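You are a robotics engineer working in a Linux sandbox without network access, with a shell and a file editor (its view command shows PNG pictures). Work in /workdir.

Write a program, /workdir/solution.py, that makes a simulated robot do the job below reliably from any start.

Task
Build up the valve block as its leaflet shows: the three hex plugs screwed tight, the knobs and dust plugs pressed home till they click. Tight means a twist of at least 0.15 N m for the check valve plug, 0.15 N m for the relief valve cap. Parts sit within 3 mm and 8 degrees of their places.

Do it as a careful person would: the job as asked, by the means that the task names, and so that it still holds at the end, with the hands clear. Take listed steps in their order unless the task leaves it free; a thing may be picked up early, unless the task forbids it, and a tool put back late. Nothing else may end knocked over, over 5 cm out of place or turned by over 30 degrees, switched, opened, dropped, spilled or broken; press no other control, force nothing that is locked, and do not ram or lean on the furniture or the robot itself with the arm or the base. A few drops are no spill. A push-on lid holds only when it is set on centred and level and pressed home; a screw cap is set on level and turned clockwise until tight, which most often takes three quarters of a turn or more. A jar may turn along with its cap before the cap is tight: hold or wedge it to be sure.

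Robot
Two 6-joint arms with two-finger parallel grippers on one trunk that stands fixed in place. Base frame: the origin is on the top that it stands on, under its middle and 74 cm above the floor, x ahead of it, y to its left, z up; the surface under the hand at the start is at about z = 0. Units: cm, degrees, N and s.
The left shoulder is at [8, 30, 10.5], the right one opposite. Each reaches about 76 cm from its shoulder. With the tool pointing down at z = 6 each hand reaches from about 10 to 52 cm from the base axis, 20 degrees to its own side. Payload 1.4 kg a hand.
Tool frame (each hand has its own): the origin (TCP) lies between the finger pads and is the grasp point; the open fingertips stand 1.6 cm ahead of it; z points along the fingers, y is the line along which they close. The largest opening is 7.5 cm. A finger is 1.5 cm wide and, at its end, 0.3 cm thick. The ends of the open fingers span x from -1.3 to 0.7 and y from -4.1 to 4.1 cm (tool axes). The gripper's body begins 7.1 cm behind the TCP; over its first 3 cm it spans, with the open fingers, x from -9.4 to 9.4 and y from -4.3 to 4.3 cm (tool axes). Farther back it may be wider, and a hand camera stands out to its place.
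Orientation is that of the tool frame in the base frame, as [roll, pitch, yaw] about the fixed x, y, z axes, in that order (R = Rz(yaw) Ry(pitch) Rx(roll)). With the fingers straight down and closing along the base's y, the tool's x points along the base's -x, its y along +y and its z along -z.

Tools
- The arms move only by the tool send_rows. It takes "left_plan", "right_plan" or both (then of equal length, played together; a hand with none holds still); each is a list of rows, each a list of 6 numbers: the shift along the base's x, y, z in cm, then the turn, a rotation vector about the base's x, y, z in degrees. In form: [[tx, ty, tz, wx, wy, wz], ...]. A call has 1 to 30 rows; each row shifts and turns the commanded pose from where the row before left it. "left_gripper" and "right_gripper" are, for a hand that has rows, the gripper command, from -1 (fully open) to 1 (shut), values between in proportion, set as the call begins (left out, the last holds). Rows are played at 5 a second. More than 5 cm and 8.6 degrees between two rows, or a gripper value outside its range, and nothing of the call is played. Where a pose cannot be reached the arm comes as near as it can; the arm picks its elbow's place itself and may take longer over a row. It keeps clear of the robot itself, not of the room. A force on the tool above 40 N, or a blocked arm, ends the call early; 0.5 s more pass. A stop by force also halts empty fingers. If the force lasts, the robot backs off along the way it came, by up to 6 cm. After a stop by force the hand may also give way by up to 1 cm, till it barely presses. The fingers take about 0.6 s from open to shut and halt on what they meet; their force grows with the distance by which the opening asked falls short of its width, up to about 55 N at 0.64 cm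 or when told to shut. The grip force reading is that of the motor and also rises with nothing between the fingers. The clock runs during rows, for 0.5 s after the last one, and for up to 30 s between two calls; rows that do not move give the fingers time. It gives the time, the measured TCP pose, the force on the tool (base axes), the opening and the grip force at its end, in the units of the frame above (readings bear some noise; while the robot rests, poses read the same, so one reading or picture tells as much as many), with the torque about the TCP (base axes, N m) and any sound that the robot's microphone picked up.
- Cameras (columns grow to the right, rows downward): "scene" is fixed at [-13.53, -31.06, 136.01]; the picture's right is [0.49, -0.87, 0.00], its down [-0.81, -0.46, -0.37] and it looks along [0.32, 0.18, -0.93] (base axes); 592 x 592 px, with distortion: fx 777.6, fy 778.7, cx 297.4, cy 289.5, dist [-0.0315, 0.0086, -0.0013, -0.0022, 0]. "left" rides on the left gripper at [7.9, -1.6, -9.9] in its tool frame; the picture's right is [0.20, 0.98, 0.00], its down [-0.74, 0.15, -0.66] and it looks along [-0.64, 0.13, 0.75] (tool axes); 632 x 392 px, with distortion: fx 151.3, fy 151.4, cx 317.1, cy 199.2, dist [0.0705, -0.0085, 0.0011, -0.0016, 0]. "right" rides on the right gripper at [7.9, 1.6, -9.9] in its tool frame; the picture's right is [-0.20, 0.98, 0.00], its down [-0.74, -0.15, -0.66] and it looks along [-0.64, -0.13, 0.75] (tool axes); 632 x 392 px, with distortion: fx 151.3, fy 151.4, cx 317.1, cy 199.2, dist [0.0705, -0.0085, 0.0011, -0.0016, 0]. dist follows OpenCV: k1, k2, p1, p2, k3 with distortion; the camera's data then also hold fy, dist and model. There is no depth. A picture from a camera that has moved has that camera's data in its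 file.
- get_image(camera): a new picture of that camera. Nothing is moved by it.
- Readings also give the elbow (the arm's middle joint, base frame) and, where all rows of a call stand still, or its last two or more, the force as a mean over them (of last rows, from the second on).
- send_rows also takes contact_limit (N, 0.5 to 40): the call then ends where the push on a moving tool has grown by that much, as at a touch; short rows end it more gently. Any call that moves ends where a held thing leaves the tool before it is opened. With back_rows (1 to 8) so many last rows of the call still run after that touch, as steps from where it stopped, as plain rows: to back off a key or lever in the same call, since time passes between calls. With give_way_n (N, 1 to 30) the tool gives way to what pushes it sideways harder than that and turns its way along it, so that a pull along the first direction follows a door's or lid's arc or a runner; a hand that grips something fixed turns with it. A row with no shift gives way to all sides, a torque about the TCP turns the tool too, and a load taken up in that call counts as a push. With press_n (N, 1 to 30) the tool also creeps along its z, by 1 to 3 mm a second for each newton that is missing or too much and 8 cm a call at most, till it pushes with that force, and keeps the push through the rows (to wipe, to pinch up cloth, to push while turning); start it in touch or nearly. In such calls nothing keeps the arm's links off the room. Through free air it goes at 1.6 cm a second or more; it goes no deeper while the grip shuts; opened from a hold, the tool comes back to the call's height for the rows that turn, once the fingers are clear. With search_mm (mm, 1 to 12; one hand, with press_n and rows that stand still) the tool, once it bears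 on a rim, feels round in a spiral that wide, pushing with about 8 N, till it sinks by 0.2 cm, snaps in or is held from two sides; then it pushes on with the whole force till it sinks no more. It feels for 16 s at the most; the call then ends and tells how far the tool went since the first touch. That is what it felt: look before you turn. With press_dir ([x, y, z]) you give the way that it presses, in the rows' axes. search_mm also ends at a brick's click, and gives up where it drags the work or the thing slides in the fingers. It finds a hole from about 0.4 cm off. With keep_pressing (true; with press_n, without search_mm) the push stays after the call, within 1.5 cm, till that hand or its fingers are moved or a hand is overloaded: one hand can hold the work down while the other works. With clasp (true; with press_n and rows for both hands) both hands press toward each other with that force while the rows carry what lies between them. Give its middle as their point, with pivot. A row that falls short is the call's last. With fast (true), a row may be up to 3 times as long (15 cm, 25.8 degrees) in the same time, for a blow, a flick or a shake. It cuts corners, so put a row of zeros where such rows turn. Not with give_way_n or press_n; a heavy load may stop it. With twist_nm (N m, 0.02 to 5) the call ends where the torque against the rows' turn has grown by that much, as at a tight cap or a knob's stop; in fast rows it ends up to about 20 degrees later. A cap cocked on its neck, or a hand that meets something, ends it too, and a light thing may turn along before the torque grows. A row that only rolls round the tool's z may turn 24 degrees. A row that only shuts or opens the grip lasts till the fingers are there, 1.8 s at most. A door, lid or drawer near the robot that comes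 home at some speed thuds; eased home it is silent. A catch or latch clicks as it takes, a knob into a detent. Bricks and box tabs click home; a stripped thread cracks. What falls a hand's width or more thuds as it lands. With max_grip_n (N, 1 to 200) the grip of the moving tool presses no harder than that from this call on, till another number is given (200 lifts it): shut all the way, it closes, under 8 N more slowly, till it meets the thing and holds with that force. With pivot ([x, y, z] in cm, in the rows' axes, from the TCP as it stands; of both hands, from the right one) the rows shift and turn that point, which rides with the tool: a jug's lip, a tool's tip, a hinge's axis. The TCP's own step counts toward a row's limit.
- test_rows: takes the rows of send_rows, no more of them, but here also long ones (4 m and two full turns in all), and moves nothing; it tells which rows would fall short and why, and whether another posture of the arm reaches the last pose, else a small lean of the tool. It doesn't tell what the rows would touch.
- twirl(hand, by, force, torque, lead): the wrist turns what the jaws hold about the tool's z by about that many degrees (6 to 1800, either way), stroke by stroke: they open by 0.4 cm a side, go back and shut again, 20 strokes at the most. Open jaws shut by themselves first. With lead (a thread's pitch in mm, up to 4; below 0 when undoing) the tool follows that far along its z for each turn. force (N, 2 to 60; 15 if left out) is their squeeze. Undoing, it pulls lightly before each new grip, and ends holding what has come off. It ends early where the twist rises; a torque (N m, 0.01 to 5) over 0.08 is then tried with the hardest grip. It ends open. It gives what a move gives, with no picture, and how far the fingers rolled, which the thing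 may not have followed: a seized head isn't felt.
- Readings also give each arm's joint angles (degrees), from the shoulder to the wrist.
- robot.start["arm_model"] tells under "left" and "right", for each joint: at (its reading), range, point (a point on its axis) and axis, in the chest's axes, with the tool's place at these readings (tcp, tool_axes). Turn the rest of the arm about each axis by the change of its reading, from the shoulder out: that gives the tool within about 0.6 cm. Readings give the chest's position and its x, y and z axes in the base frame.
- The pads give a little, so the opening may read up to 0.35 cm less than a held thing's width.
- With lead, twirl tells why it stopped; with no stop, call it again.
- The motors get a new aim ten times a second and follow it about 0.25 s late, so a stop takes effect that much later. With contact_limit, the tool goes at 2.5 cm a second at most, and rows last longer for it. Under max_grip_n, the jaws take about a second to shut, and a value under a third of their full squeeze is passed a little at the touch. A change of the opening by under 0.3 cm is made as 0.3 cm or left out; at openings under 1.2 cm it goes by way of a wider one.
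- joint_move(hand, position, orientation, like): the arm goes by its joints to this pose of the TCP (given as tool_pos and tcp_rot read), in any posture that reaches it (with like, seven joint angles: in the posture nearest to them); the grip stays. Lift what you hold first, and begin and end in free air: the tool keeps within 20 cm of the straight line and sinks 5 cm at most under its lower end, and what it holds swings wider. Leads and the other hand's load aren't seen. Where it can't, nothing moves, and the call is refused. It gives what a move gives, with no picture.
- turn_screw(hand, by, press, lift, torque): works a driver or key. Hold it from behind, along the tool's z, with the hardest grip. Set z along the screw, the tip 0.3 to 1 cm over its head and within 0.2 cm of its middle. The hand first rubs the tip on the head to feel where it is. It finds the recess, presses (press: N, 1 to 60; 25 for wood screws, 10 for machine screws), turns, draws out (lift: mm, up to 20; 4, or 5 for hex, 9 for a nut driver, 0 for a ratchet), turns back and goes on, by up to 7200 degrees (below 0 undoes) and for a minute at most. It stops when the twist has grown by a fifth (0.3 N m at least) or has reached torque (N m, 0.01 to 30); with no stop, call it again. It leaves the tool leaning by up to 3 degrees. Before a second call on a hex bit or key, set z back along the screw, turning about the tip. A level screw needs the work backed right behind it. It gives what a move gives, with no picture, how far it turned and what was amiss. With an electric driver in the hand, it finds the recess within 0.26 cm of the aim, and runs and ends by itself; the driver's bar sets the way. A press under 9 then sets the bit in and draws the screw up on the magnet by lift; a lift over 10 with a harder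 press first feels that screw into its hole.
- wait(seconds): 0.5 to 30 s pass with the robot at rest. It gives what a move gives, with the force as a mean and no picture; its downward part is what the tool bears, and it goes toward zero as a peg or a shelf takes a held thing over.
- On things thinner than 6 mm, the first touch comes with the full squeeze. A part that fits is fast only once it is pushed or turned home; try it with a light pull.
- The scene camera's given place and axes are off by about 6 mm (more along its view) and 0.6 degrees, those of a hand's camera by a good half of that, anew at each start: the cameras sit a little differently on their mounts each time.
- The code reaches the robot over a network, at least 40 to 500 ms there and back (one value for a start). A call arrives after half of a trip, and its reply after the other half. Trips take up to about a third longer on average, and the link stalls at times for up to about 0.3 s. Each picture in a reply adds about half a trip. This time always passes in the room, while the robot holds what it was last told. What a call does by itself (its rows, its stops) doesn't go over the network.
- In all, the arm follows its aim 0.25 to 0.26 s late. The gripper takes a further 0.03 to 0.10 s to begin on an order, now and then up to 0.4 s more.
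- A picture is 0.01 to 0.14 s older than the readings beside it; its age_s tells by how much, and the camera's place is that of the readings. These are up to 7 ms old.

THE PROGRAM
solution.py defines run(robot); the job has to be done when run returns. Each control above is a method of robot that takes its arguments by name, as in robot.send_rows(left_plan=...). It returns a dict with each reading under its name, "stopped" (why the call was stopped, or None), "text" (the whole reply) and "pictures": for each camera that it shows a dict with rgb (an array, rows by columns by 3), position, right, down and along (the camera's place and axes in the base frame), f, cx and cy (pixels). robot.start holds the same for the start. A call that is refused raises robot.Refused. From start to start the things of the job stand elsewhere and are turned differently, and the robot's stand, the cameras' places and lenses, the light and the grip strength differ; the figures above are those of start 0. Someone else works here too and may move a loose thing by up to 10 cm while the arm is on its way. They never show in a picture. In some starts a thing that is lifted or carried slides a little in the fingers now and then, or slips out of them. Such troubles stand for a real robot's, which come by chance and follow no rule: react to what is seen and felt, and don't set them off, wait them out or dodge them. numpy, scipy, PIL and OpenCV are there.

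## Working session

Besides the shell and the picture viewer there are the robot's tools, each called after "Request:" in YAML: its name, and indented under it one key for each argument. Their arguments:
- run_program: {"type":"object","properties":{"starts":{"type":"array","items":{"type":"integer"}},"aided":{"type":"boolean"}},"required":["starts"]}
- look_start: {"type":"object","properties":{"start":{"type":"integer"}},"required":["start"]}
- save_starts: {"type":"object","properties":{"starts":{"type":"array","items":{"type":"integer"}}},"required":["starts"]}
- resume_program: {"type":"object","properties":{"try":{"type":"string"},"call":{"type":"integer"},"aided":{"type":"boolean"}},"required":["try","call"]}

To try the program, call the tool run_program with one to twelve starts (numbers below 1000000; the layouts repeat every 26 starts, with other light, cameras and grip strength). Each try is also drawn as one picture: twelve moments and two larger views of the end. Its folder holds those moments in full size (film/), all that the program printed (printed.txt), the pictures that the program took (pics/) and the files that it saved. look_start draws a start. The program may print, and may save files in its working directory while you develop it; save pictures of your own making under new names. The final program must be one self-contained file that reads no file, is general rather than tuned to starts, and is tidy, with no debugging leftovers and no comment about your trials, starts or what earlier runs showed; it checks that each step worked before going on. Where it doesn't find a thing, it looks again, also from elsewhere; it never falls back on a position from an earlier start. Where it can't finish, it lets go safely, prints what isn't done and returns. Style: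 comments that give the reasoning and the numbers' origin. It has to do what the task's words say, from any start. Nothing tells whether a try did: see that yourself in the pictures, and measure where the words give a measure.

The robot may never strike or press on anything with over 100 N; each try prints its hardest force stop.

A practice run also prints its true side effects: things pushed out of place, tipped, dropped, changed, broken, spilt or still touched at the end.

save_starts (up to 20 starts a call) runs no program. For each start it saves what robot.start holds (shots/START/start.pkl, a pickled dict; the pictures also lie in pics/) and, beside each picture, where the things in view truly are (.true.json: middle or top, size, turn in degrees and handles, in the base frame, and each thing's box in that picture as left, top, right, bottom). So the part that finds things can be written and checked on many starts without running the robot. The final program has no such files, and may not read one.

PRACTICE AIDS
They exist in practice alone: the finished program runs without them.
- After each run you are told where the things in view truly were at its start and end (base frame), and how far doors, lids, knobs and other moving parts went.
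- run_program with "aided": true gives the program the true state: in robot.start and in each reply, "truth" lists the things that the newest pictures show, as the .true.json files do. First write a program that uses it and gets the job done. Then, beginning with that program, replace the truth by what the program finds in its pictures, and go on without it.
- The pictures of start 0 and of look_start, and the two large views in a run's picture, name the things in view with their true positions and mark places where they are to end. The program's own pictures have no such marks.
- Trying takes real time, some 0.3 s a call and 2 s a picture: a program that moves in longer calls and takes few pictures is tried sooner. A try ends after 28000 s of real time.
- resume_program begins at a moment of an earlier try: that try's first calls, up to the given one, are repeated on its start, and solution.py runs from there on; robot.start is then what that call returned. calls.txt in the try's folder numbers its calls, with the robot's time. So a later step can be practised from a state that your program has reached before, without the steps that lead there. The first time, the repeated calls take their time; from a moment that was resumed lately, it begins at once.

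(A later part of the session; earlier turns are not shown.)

View /workdir/v/m0.png

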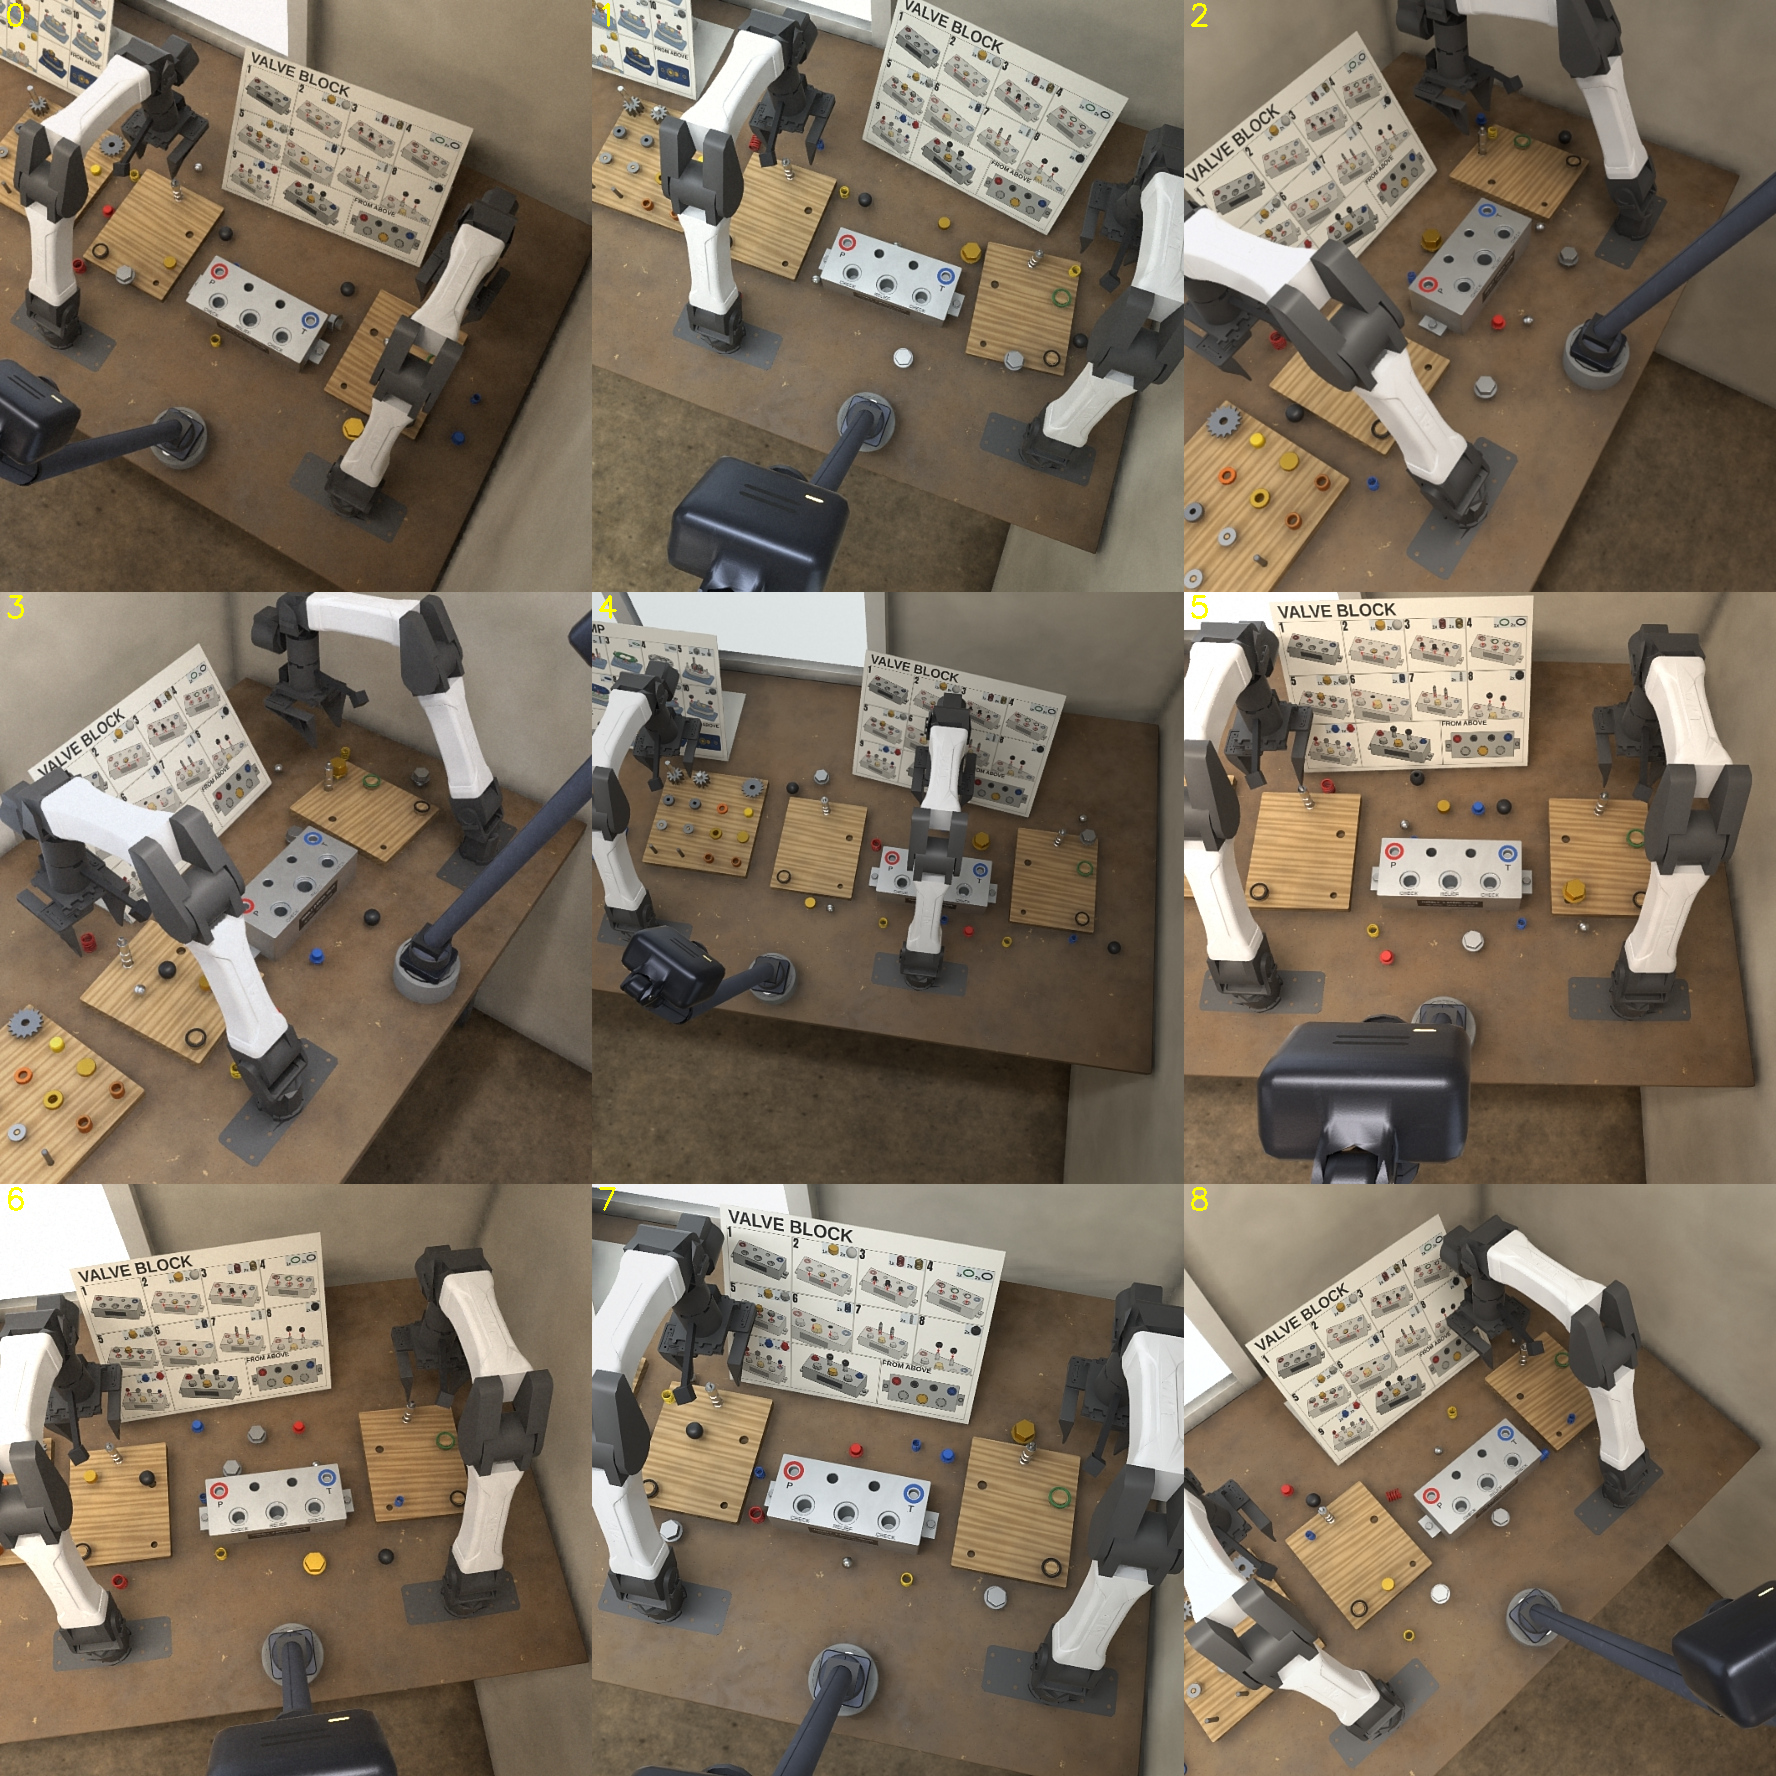

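View /workdir/v/m1.png

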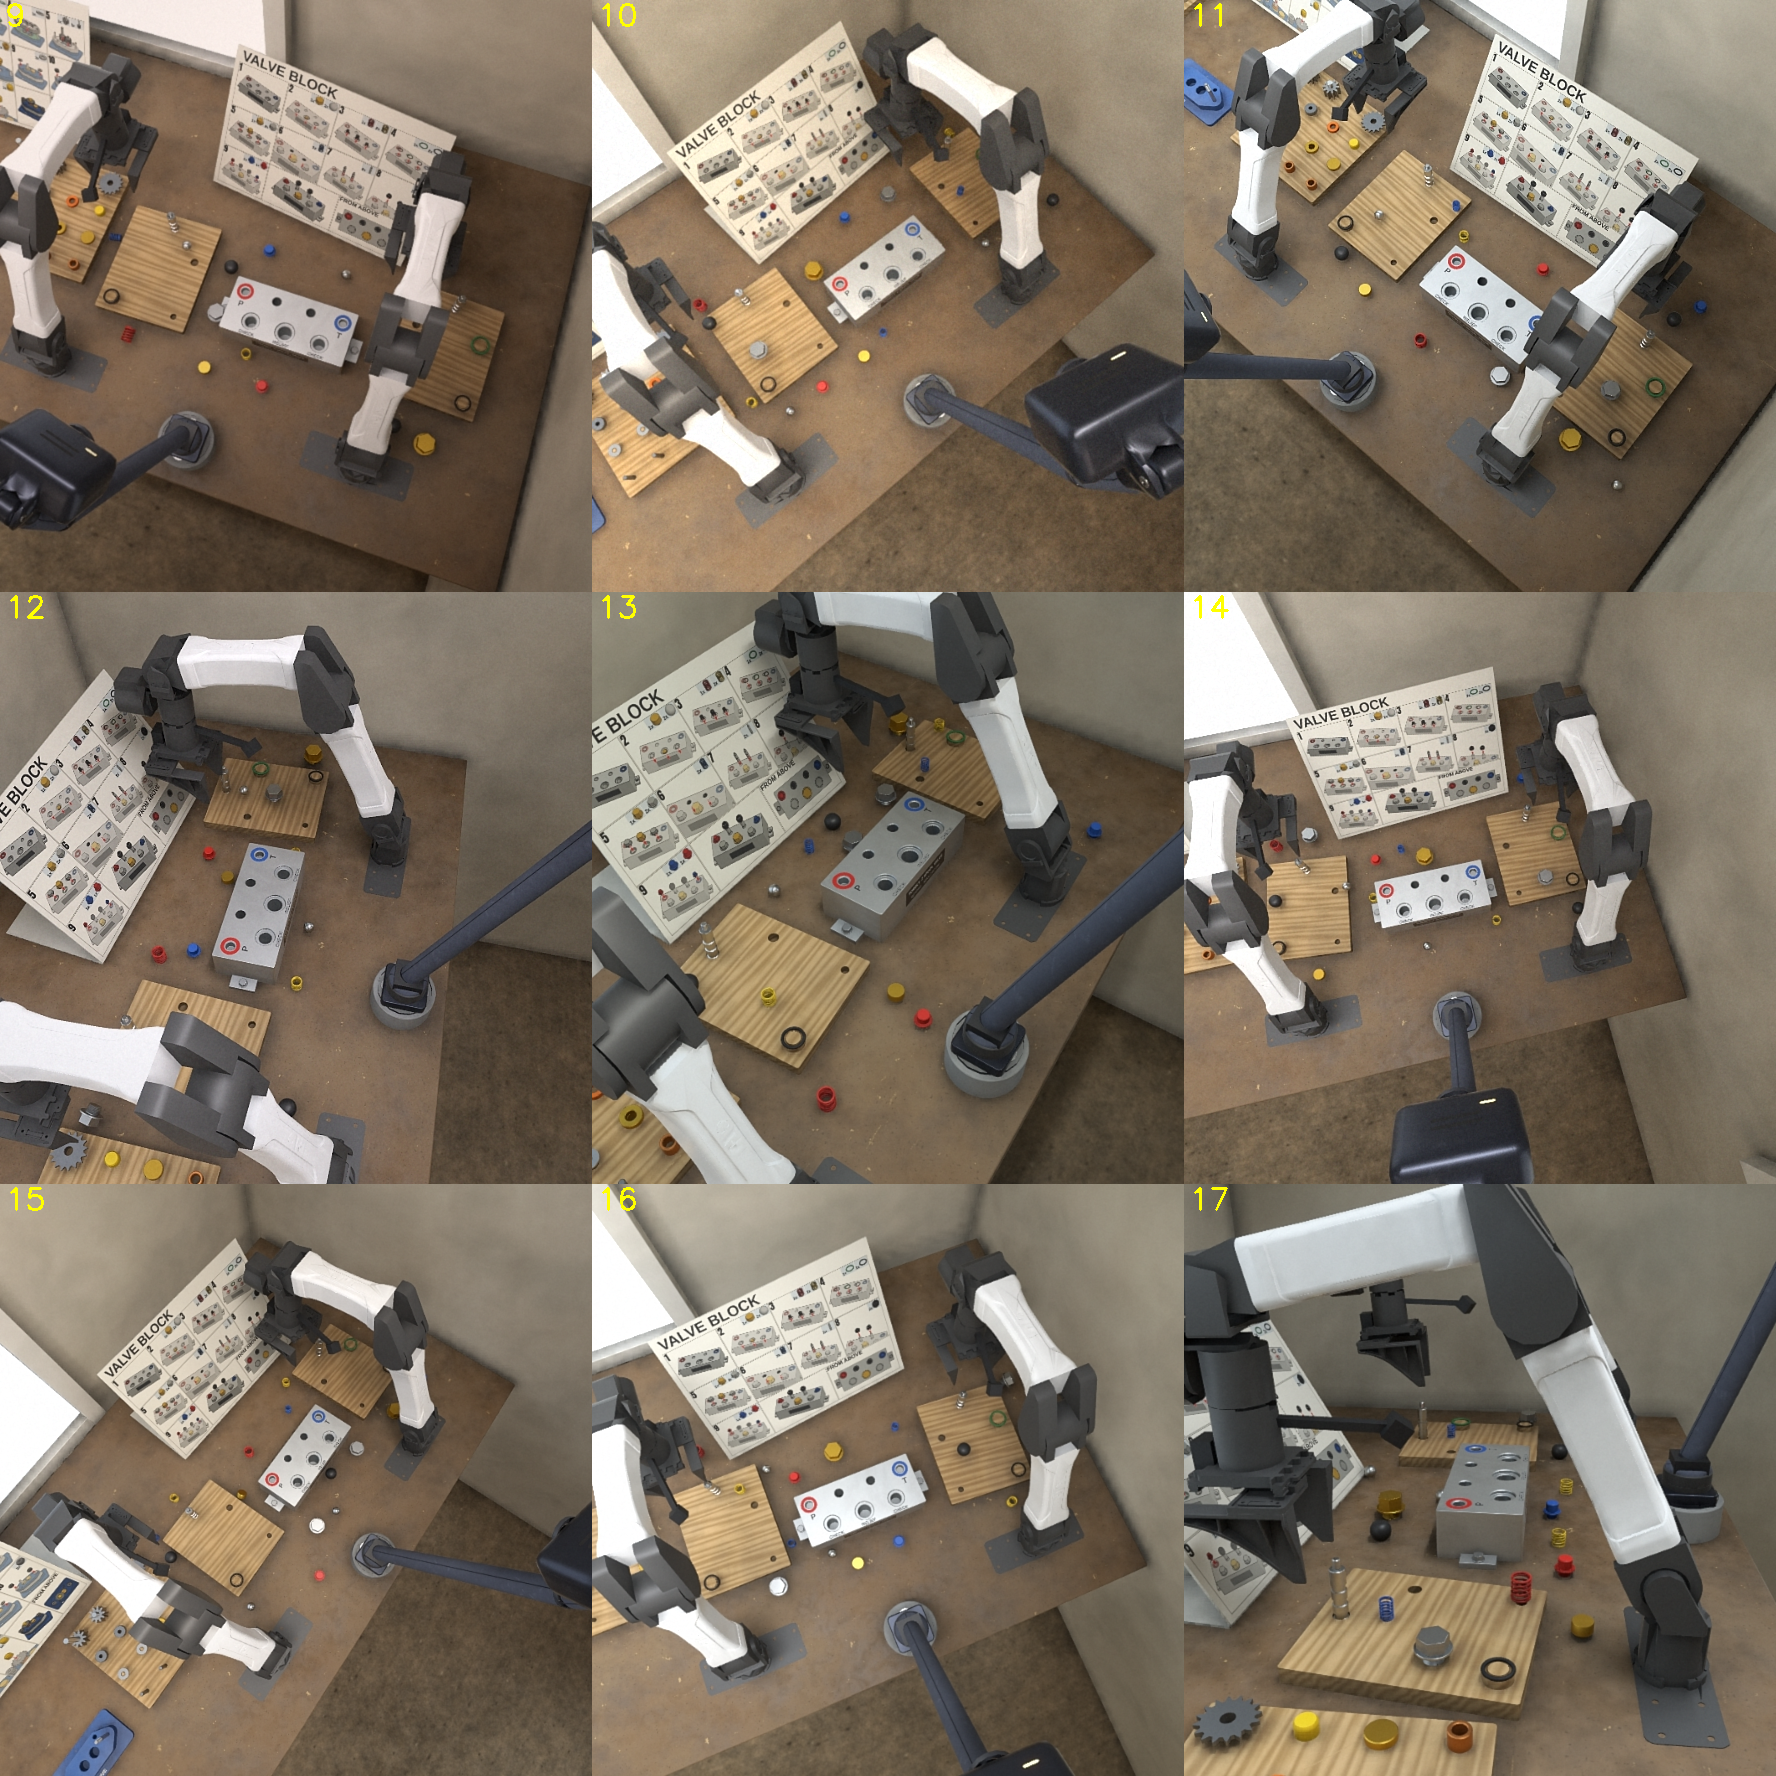

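View /workdir/v/m2.png

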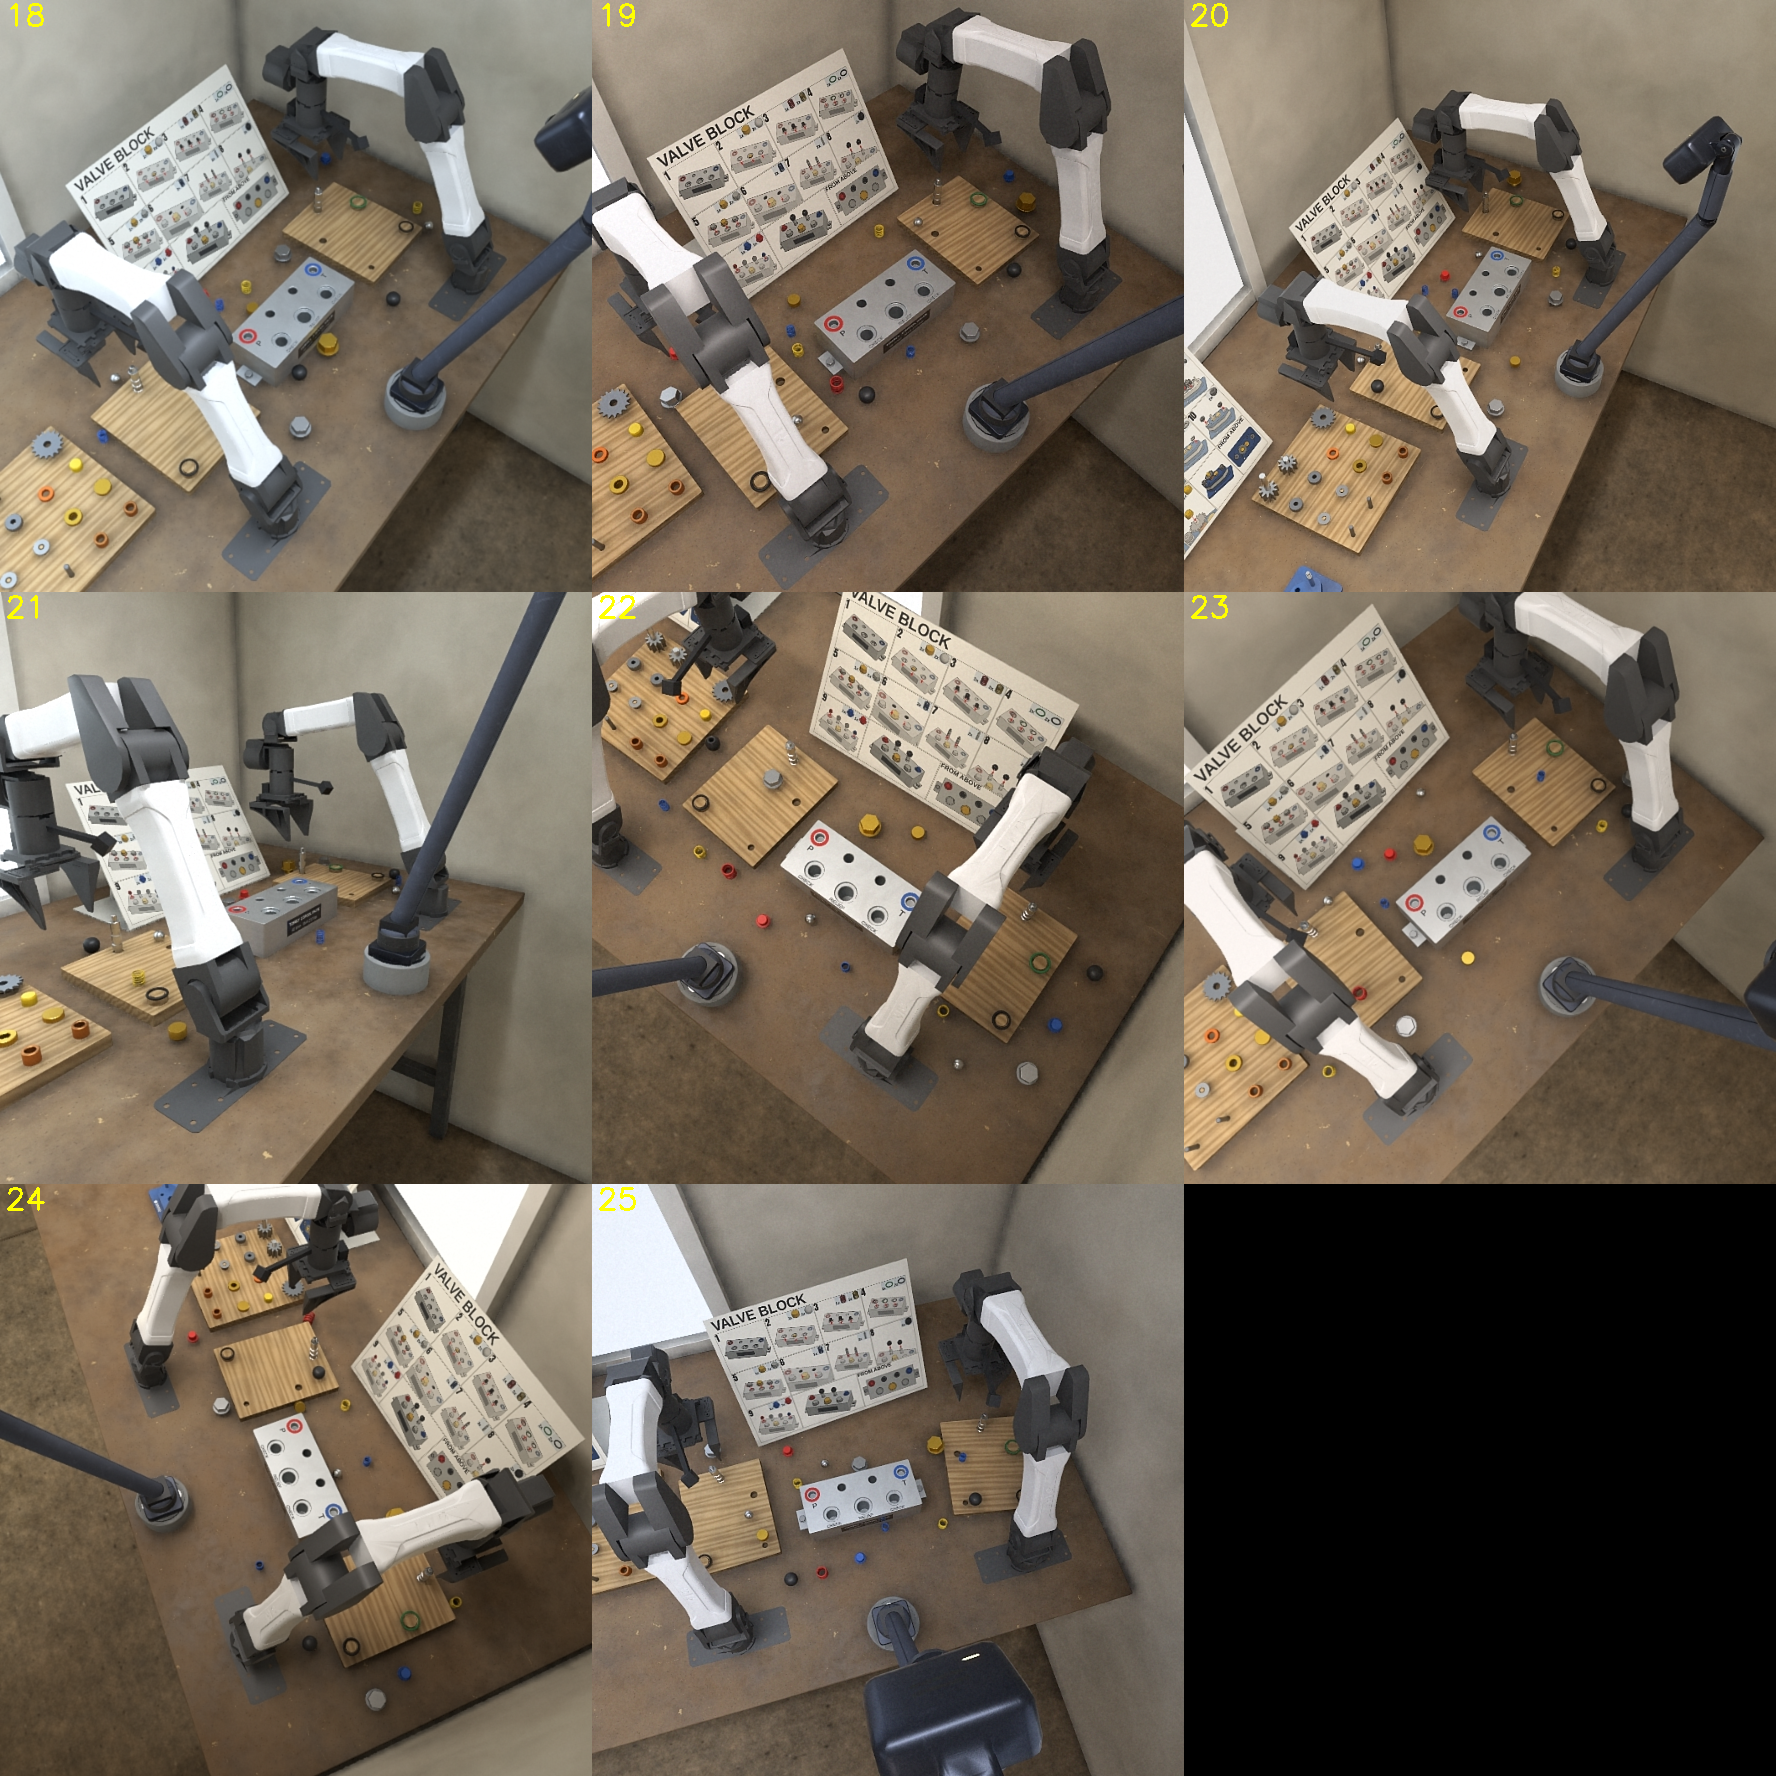

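```bash
cd /workdir && python3 -c "
import cv2,numpy as np,pickle
def g(s,c): return pickle.load(open(f'shots/{s}/start.pkl','rb'))['pictures'][c]['rgb'][:,:,::-1].copy()
im=g(5,'scene')[0:190,80:360]
a=cv2.resize(im,None,fx=5,fy=5,interpolation=cv2.INTER_CUBIC)
cv2.imwrite('v/leaf.png',a)
"; python3 - <<'E'
import json,collections
names=collections.Counter()
for s in range(26):
    seen={}
    for c in ['scene','left','right']:
        d=json.load(open(f'/workdir/shots/{s}/pics/000_{c}.true.json'))
        for t in d['things']:
            key=(t['name'],tuple(t.get('centre',t.get('top',[]))))
            seen.setdefault(key,t)
    for k,t in seen.items():
        names[(t['name'],tuple(t['size']),t['tilt'], tuple(t['foot_top_z']))]+=1
    print(s,len(seen),[(t['name'],t['centre'],t['tilt']) for t in seen.values() if t['tilt']>0])
for k,v in sorted(names.items()): print(k,v)
E
```

```text
0 16 []
1 16 [('relief spring', [44.5, 40.7, 1.0], 90)]
2 16 []
3 16 []
4 16 [('spool knob', [44.6, 5.0, 1.4], 52)]
5 16 [('spool knob', [46.1, 6.9, 1.3], 180)]
6 16 []
7 16 []
8 16 [('relief spring', [35.5, 3.8, 1.0], 90)]
9 16 [('return spring', [32.7, 28.8, 0.7], 90), ('relief spring', [15.0, 18.2, 1.0], 90)]
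10 16 [('check spring', [44.2, -44.5, 0.9], 90)]
11 16 []
12 16 [('check valve plug', [41.9, 28.1, 1.7], 109), ('spool knob', [47.4, -47.1, 1.3], 180)]
13 16 []
14 16 []
15 16 [('relief poppet', [33.6, 5.7, 1.0], 46)]
16 16 []
17 16 [('steel ball', [45.6, -12.6, 1.0], 54)]
18 16 []
19 16 [('check valve plug', [37.8, 36.3, 1.5], 15)]
20 16 []
21 16 []
22 16 [('spool knob', [33.0, 28.9, 1.3], 180)]
23 16 [('steel ball', [46.0, -7.3, 1.0], 82)]
24 16 [('relief poppet', [32.6, 10.7, 1.0], 46), ('relief spring', [43.3, 30.8, 1.0], 90)]
25 16 []
('check spring', (1.8, 1.7, 2.0), 0, (0.0, 2.0)) 41
('check spring', (1.8, 1.7, 2.0), 0, (1.8, 3.8)) 7
('check spring', (1.8, 1.7, 2.0), 90, (-0.3, 2.0)) 1
('check valve o-ring', (3.3, 3.3, 0.6), 0, (2.6, 3.2)) 45
('check valve plug', (3.6, 3.5, 2.7), 0, (0.0, 2.7)) 30
('check valve plug', (3.6, 3.5, 2.7), 0, (0.8, 3.5)) 1
('check valve plug', (3.6, 3.5, 2.7), 0, (1.8, 4.5)) 7
('check valve plug', (3.6, 3.5, 2.7), 15, (-0.4, 3.5)) 1
('check valve plug', (3.6, 3.5, 2.7), 109, (-1.0, 4.5)) 1
('dust plug', (2.4, 2.3, 2.3), 0, (0.0, 2.3)) 26
('relief poppet', (2.3, 2.3, 1.8), 0, (0.0, 1.8)) 19
('relief poppet', (2.3, 2.3, 1.8), 0, (1.8, 3.6)) 5
('relief poppet', (2.3, 2.3, 1.8), 46, (-0.8, 2.8)) 1
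('relief poppet', (2.3, 2.3, 1.8), 46, (-0.6, 2.6)) 1
('relief spring', (2.2, 2.1, 2.7), 0, (0.0, 2.7)) 17
('relief spring', (2.2, 2.1, 2.7), 0, (1.8, 4.5)) 2
('relief spring', (2.2, 2.1, 2.7), 90, (-0.3, 2.4)) 3
('relief spring', (2.2, 2.1, 2.7), 90, (0.0, 2.1)) 1
('relief valve o-ring', (3.7, 3.7, 0.6), 0, (2.6, 3.2)) 26
('return spring', (1.4, 1.4, 2.2), 0, (0.0, 2.2)) 36
('return spring', (1.4, 1.4, 2.2), 0, (1.8, 4.0)) 12
('return spring', (1.4, 1.4, 2.2), 90, (0.0, 1.4)) 1
('spool knob', (2.8, 2.8, 2.5), 0, (0.0, 2.5)) 16
('spool knob', (2.8, 2.8, 2.5), 0, (1.8, 4.3)) 8
('spool knob', (2.8, 2.8, 2.5), 52, (-0.9, 3.6)) 1
('spool knob', (2.8, 2.8, 2.5), 180, (0.0, 2.5)) 3
('steel ball', (1.9, 1.9, 1.9), 0, (0.0, 1.9)) 39
('steel ball', (1.9, 1.9, 1.9), 0, (1.8, 3.7)) 11
('steel ball', (1.9, 1.9, 1.9), 54, (-0.5, 2.4)) 1
('steel ball', (1.9, 1.9, 1.9), 82, (-0.4, 2.3)) 1
('valve spool', (1.6, 1.6, 7.7), 0, (0.6, 8.3)) 52
```

View /workdir/v/leaf.png

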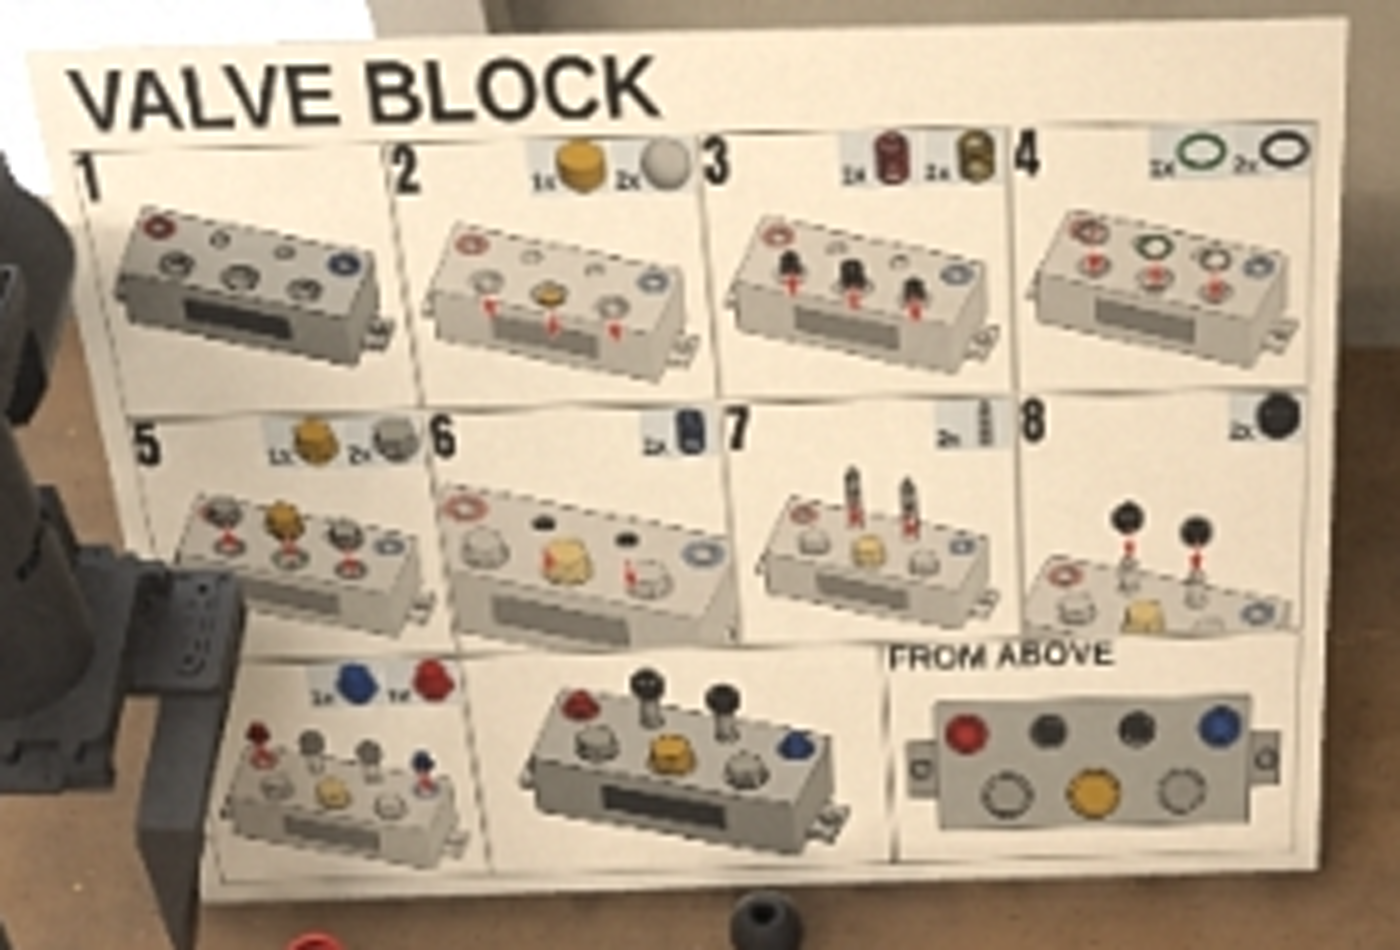

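```bash
cd /workdir && cat > solution.py <<'E'
import numpy as np, pickle, time
def run(robot):
    print([a for a in dir(robot) if not a.startswith('_')])
    log=[]
    def rec(tag,r):
        print('---',tag); print(r['text']); print(list(r.keys()), list(r.get('pictures',{}).keys()))
        log.append((tag,r))
    rec('start',robot.start)
    r=robot.send_rows(left_plan=[[-2,0,1.5,0,0,0]]*4,right_plan=[[-2,0,1.5,0,0,0]]*4); rec('m1',r)
    r=robot.test_rows(left_plan=[[0,-20,0,0,0,0],[0,0,10,0,0,0]]); rec('test',r)
    r=robot.send_rows(left_plan=[[0,-4,0,0,0,0]]*7); rec('m2',r)
    r=robot.get_image(camera='left'); rec('img',r)
    r=robot.wait(seconds=0.5); rec('wait',r)
    r=robot.send_rows(left_plan=[[-1,0,-1.5,0,0,0]]*4); rec('m3',r)
    r=robot.get_image(camera='left'); rec('img',r)
    r=robot.send_rows(left_plan=[[0,0,0,0,0,0]],left_gripper=1); rec('shut',r)
    r=robot.get_image(camera='left'); rec('img',r)
    r=robot.get_image(camera='scene'); rec('img',r)
    r=robot.get_image(camera='right'); rec('img',r)
    pickle.dump(log,open('log.pkl','wb'))
E
```

```text
(no output)
```

Request:
run_program:
  starts: [0]
  aided: true

```text
start 0: the program ran to its end; ended at 10 s after 11 calls; force stops 0; side effects: none; picture: runs/004_start0/film.png
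truly, at the start (base frame, cm): steel ball middle [47.6, 26.6, 1.0], turned 126.0 degrees; check spring middle [39.7, 36.6, 1.0], turned -165.0 degrees; check valve o-ring middle [22.3, 32.2, 2.9], turned -90.0 degrees; return spring middle [32.5, 8.5, 1.1], turned 88.0 degrees; valve spool middle [39.7, 26.0, 4.5], turned -90.0 degrees; steel ball middle [33.1, -23.4, 2.8], turned 1.0 degrees; check spring middle [18.4, 4.3, 1.0], turned 58.0 degrees; check valve o-ring middle [22.3, -32.6, 2.9], turned -90.0 degrees; return spring middle [32.0, -41.7, 1.1], turned 22.0 degrees; valve spool middle [39.7, -26.4, 4.5], turned -90.0 degrees; relief poppet middle [26.7, 19.3, 2.7], turned -86.0 degrees; relief spring middle [18.0, 34.5, 1.4], turned -23.0 degrees; relief valve o-ring middle [33.9, -32.6, 2.9], turned -90.0 degrees; check valve plug middle [20.4, 25.1, 3.2], turned -30.0 degrees; spool knob middle [37.7, 14.0, 1.3], turned -94.0 degrees; dust plug middle [30.5, 36.5, 1.2], turned -164.0 degrees
truly, at the end (base frame, cm): steel ball middle [47.6, 26.6, 1.0], turned 126.0 degrees; check spring middle [39.7, 36.6, 1.0], turned -165.0 degrees; check valve o-ring middle [22.3, 32.2, 2.9], turned -90.0 degrees; valve spool middle [39.7, 26.0, 4.5], turned -90.0 degrees; steel ball middle [33.1, -23.4, 2.8], turned 1.0 degrees; check spring middle [18.4, 4.3, 1.0], turned 58.0 degrees; check valve o-ring middle [22.3, -32.6, 2.9], turned -90.0 degrees; return spring middle [32.0, -41.7, 1.1], turned 22.0 degrees; valve spool middle [39.7, -26.4, 4.5], turned -90.0 degrees; relief poppet middle [26.7, 19.3, 2.7], turned -86.0 degrees; relief spring middle [18.0, 34.5, 1.4], turned -23.0 degrees; relief valve o-ring middle [33.9, -32.6, 2.9], turned -90.0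 degrees; check valve plug middle [20.4, 25.1, 3.2], turned -30.0 degrees; spool knob middle [37.7, 14.0, 1.3], turned -94.0 degrees; dust plug middle [30.5, 36.5, 1.2], turned -164.0 degrees; check valve plug middle [32.2, -13.5, 1.7], turned -151.0 degrees
angles: [24.9, 4.7, 0.0, 102.6, 74.7, 88.9, 24.7]
left_elbow: [9.8, 28.18, 36.81]
right_tool_pos: [33.57, -29.39, 17.04]
right_tcp_rot: [179.2, -0.4, -179.0]
right_wrist_force: [2.6, 0.3, 1.9]
right_torque: [0.01, -0.01, 0.03]
right_width: 7.49
right_grasp_force: 0.0
right_joint angles: [0.8, 11.6, 0.0, 81.4, 87.3, 89.2, -0.2]
right_elbow: [13.3, -29.89, 36.4]
left joints allow a turn about the tool's z of: [150.0, -90.0]
chest position: [0.02, -0.01, 10.49]
chest axes: [[1.0, 0.0, 0.0], [0.0, 1.0, 0.0], [0.0, 0.0, 1.0]]
['stopped', 'text', 'time', 'left_tool_pos', 'left_tcp_rot', 'left_wrist_force', 'left_torque', 'left_width', 'left_grasp_force', 'left_joint angles', 'left_elbow', 'right_tool_pos', 'right_tcp_rot', 'right_wrist_force', 'right_torque', 'right_width', 'right_grasp_force', 'right_joint angles', 'right_elbow', "left joints allow a turn about the tool's z of", 'chest position', 'chest axes', 'truth', 'pictures'] []
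--- img
taken
['stopped', 'text', 'taken', 'truth', 'pictures'] ['left']
--- shut
time: 8.4
left_tool_pos: [27.74, 17.51, 11.36]
left_tcp_rot: [-179.2, -0.8, -179.8]
left_wrist_force: [3.3, 0.0, 0.7]
left_mean force: [2.08, -0.5, 0.78]
left_torque: [0.0, 0.02, -0.03]
left_width: 0.0
left_grasp_force: 38.6
left_joint angles: [24.9, 4.2, 0.0, 103.0, 73.2, 89.0, 25.1]
left_elbow: [9.6, 28.3, 36.8]
right_tool_pos: [33.56, -29.39, 17.04]
right_tcp_rot: [179.2, -0.4, -179.0]
right_wrist_force: [2.4, 0.0, 1.6]
right_mean force: [2.16, -0.35, 1.09]
right_torque: [0.01, 0.01, -0.01]
right_width: 7.49
right_grasp_force: 0.1
right_joint angles: [0.8, 11.6, 0.0, 81.4, 87.3, 89.2, -0.2]
right_elbow: [13.3, -29.89, 36.4]
left joints allow a turn about the tool's z of: [150.0, -90.0]
chest position: [0.02, -0.01, 10.49]
chest axes: [[1.0, 0.0, 0.0], [0.0, 1.0, 0.0], [0.0, 0.0, 1.0]]
['stopped', 'text', 'time', 'left_tool_pos', 'left_tcp_rot', 'left_wrist_force', 'left_mean force', 'left_torque', 'left_width', 'left_grasp_force', 'left_joint angles', 'left_elbow', 'right_tool_pos', 'right_tcp_rot', 'right_wrist_force', 'right_mean force', 'right_torque', 'right_width', 'right_grasp_force', 'right_joint angles', 'right_elbow', "left joints allow a turn about the tool's z of", 'chest position', 'chest axes', 'truth', 'pictures'] []
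--- img
taken
['stopped', 'text', 'taken', 'truth', 'pictures'] ['left']
--- img
taken
['stopped', 'text', 'taken', 'truth', 'pictures'] ['scene']
--- img
taken
['stopped', 'text', 'taken', 'truth', 'pictures'] ['right']
```

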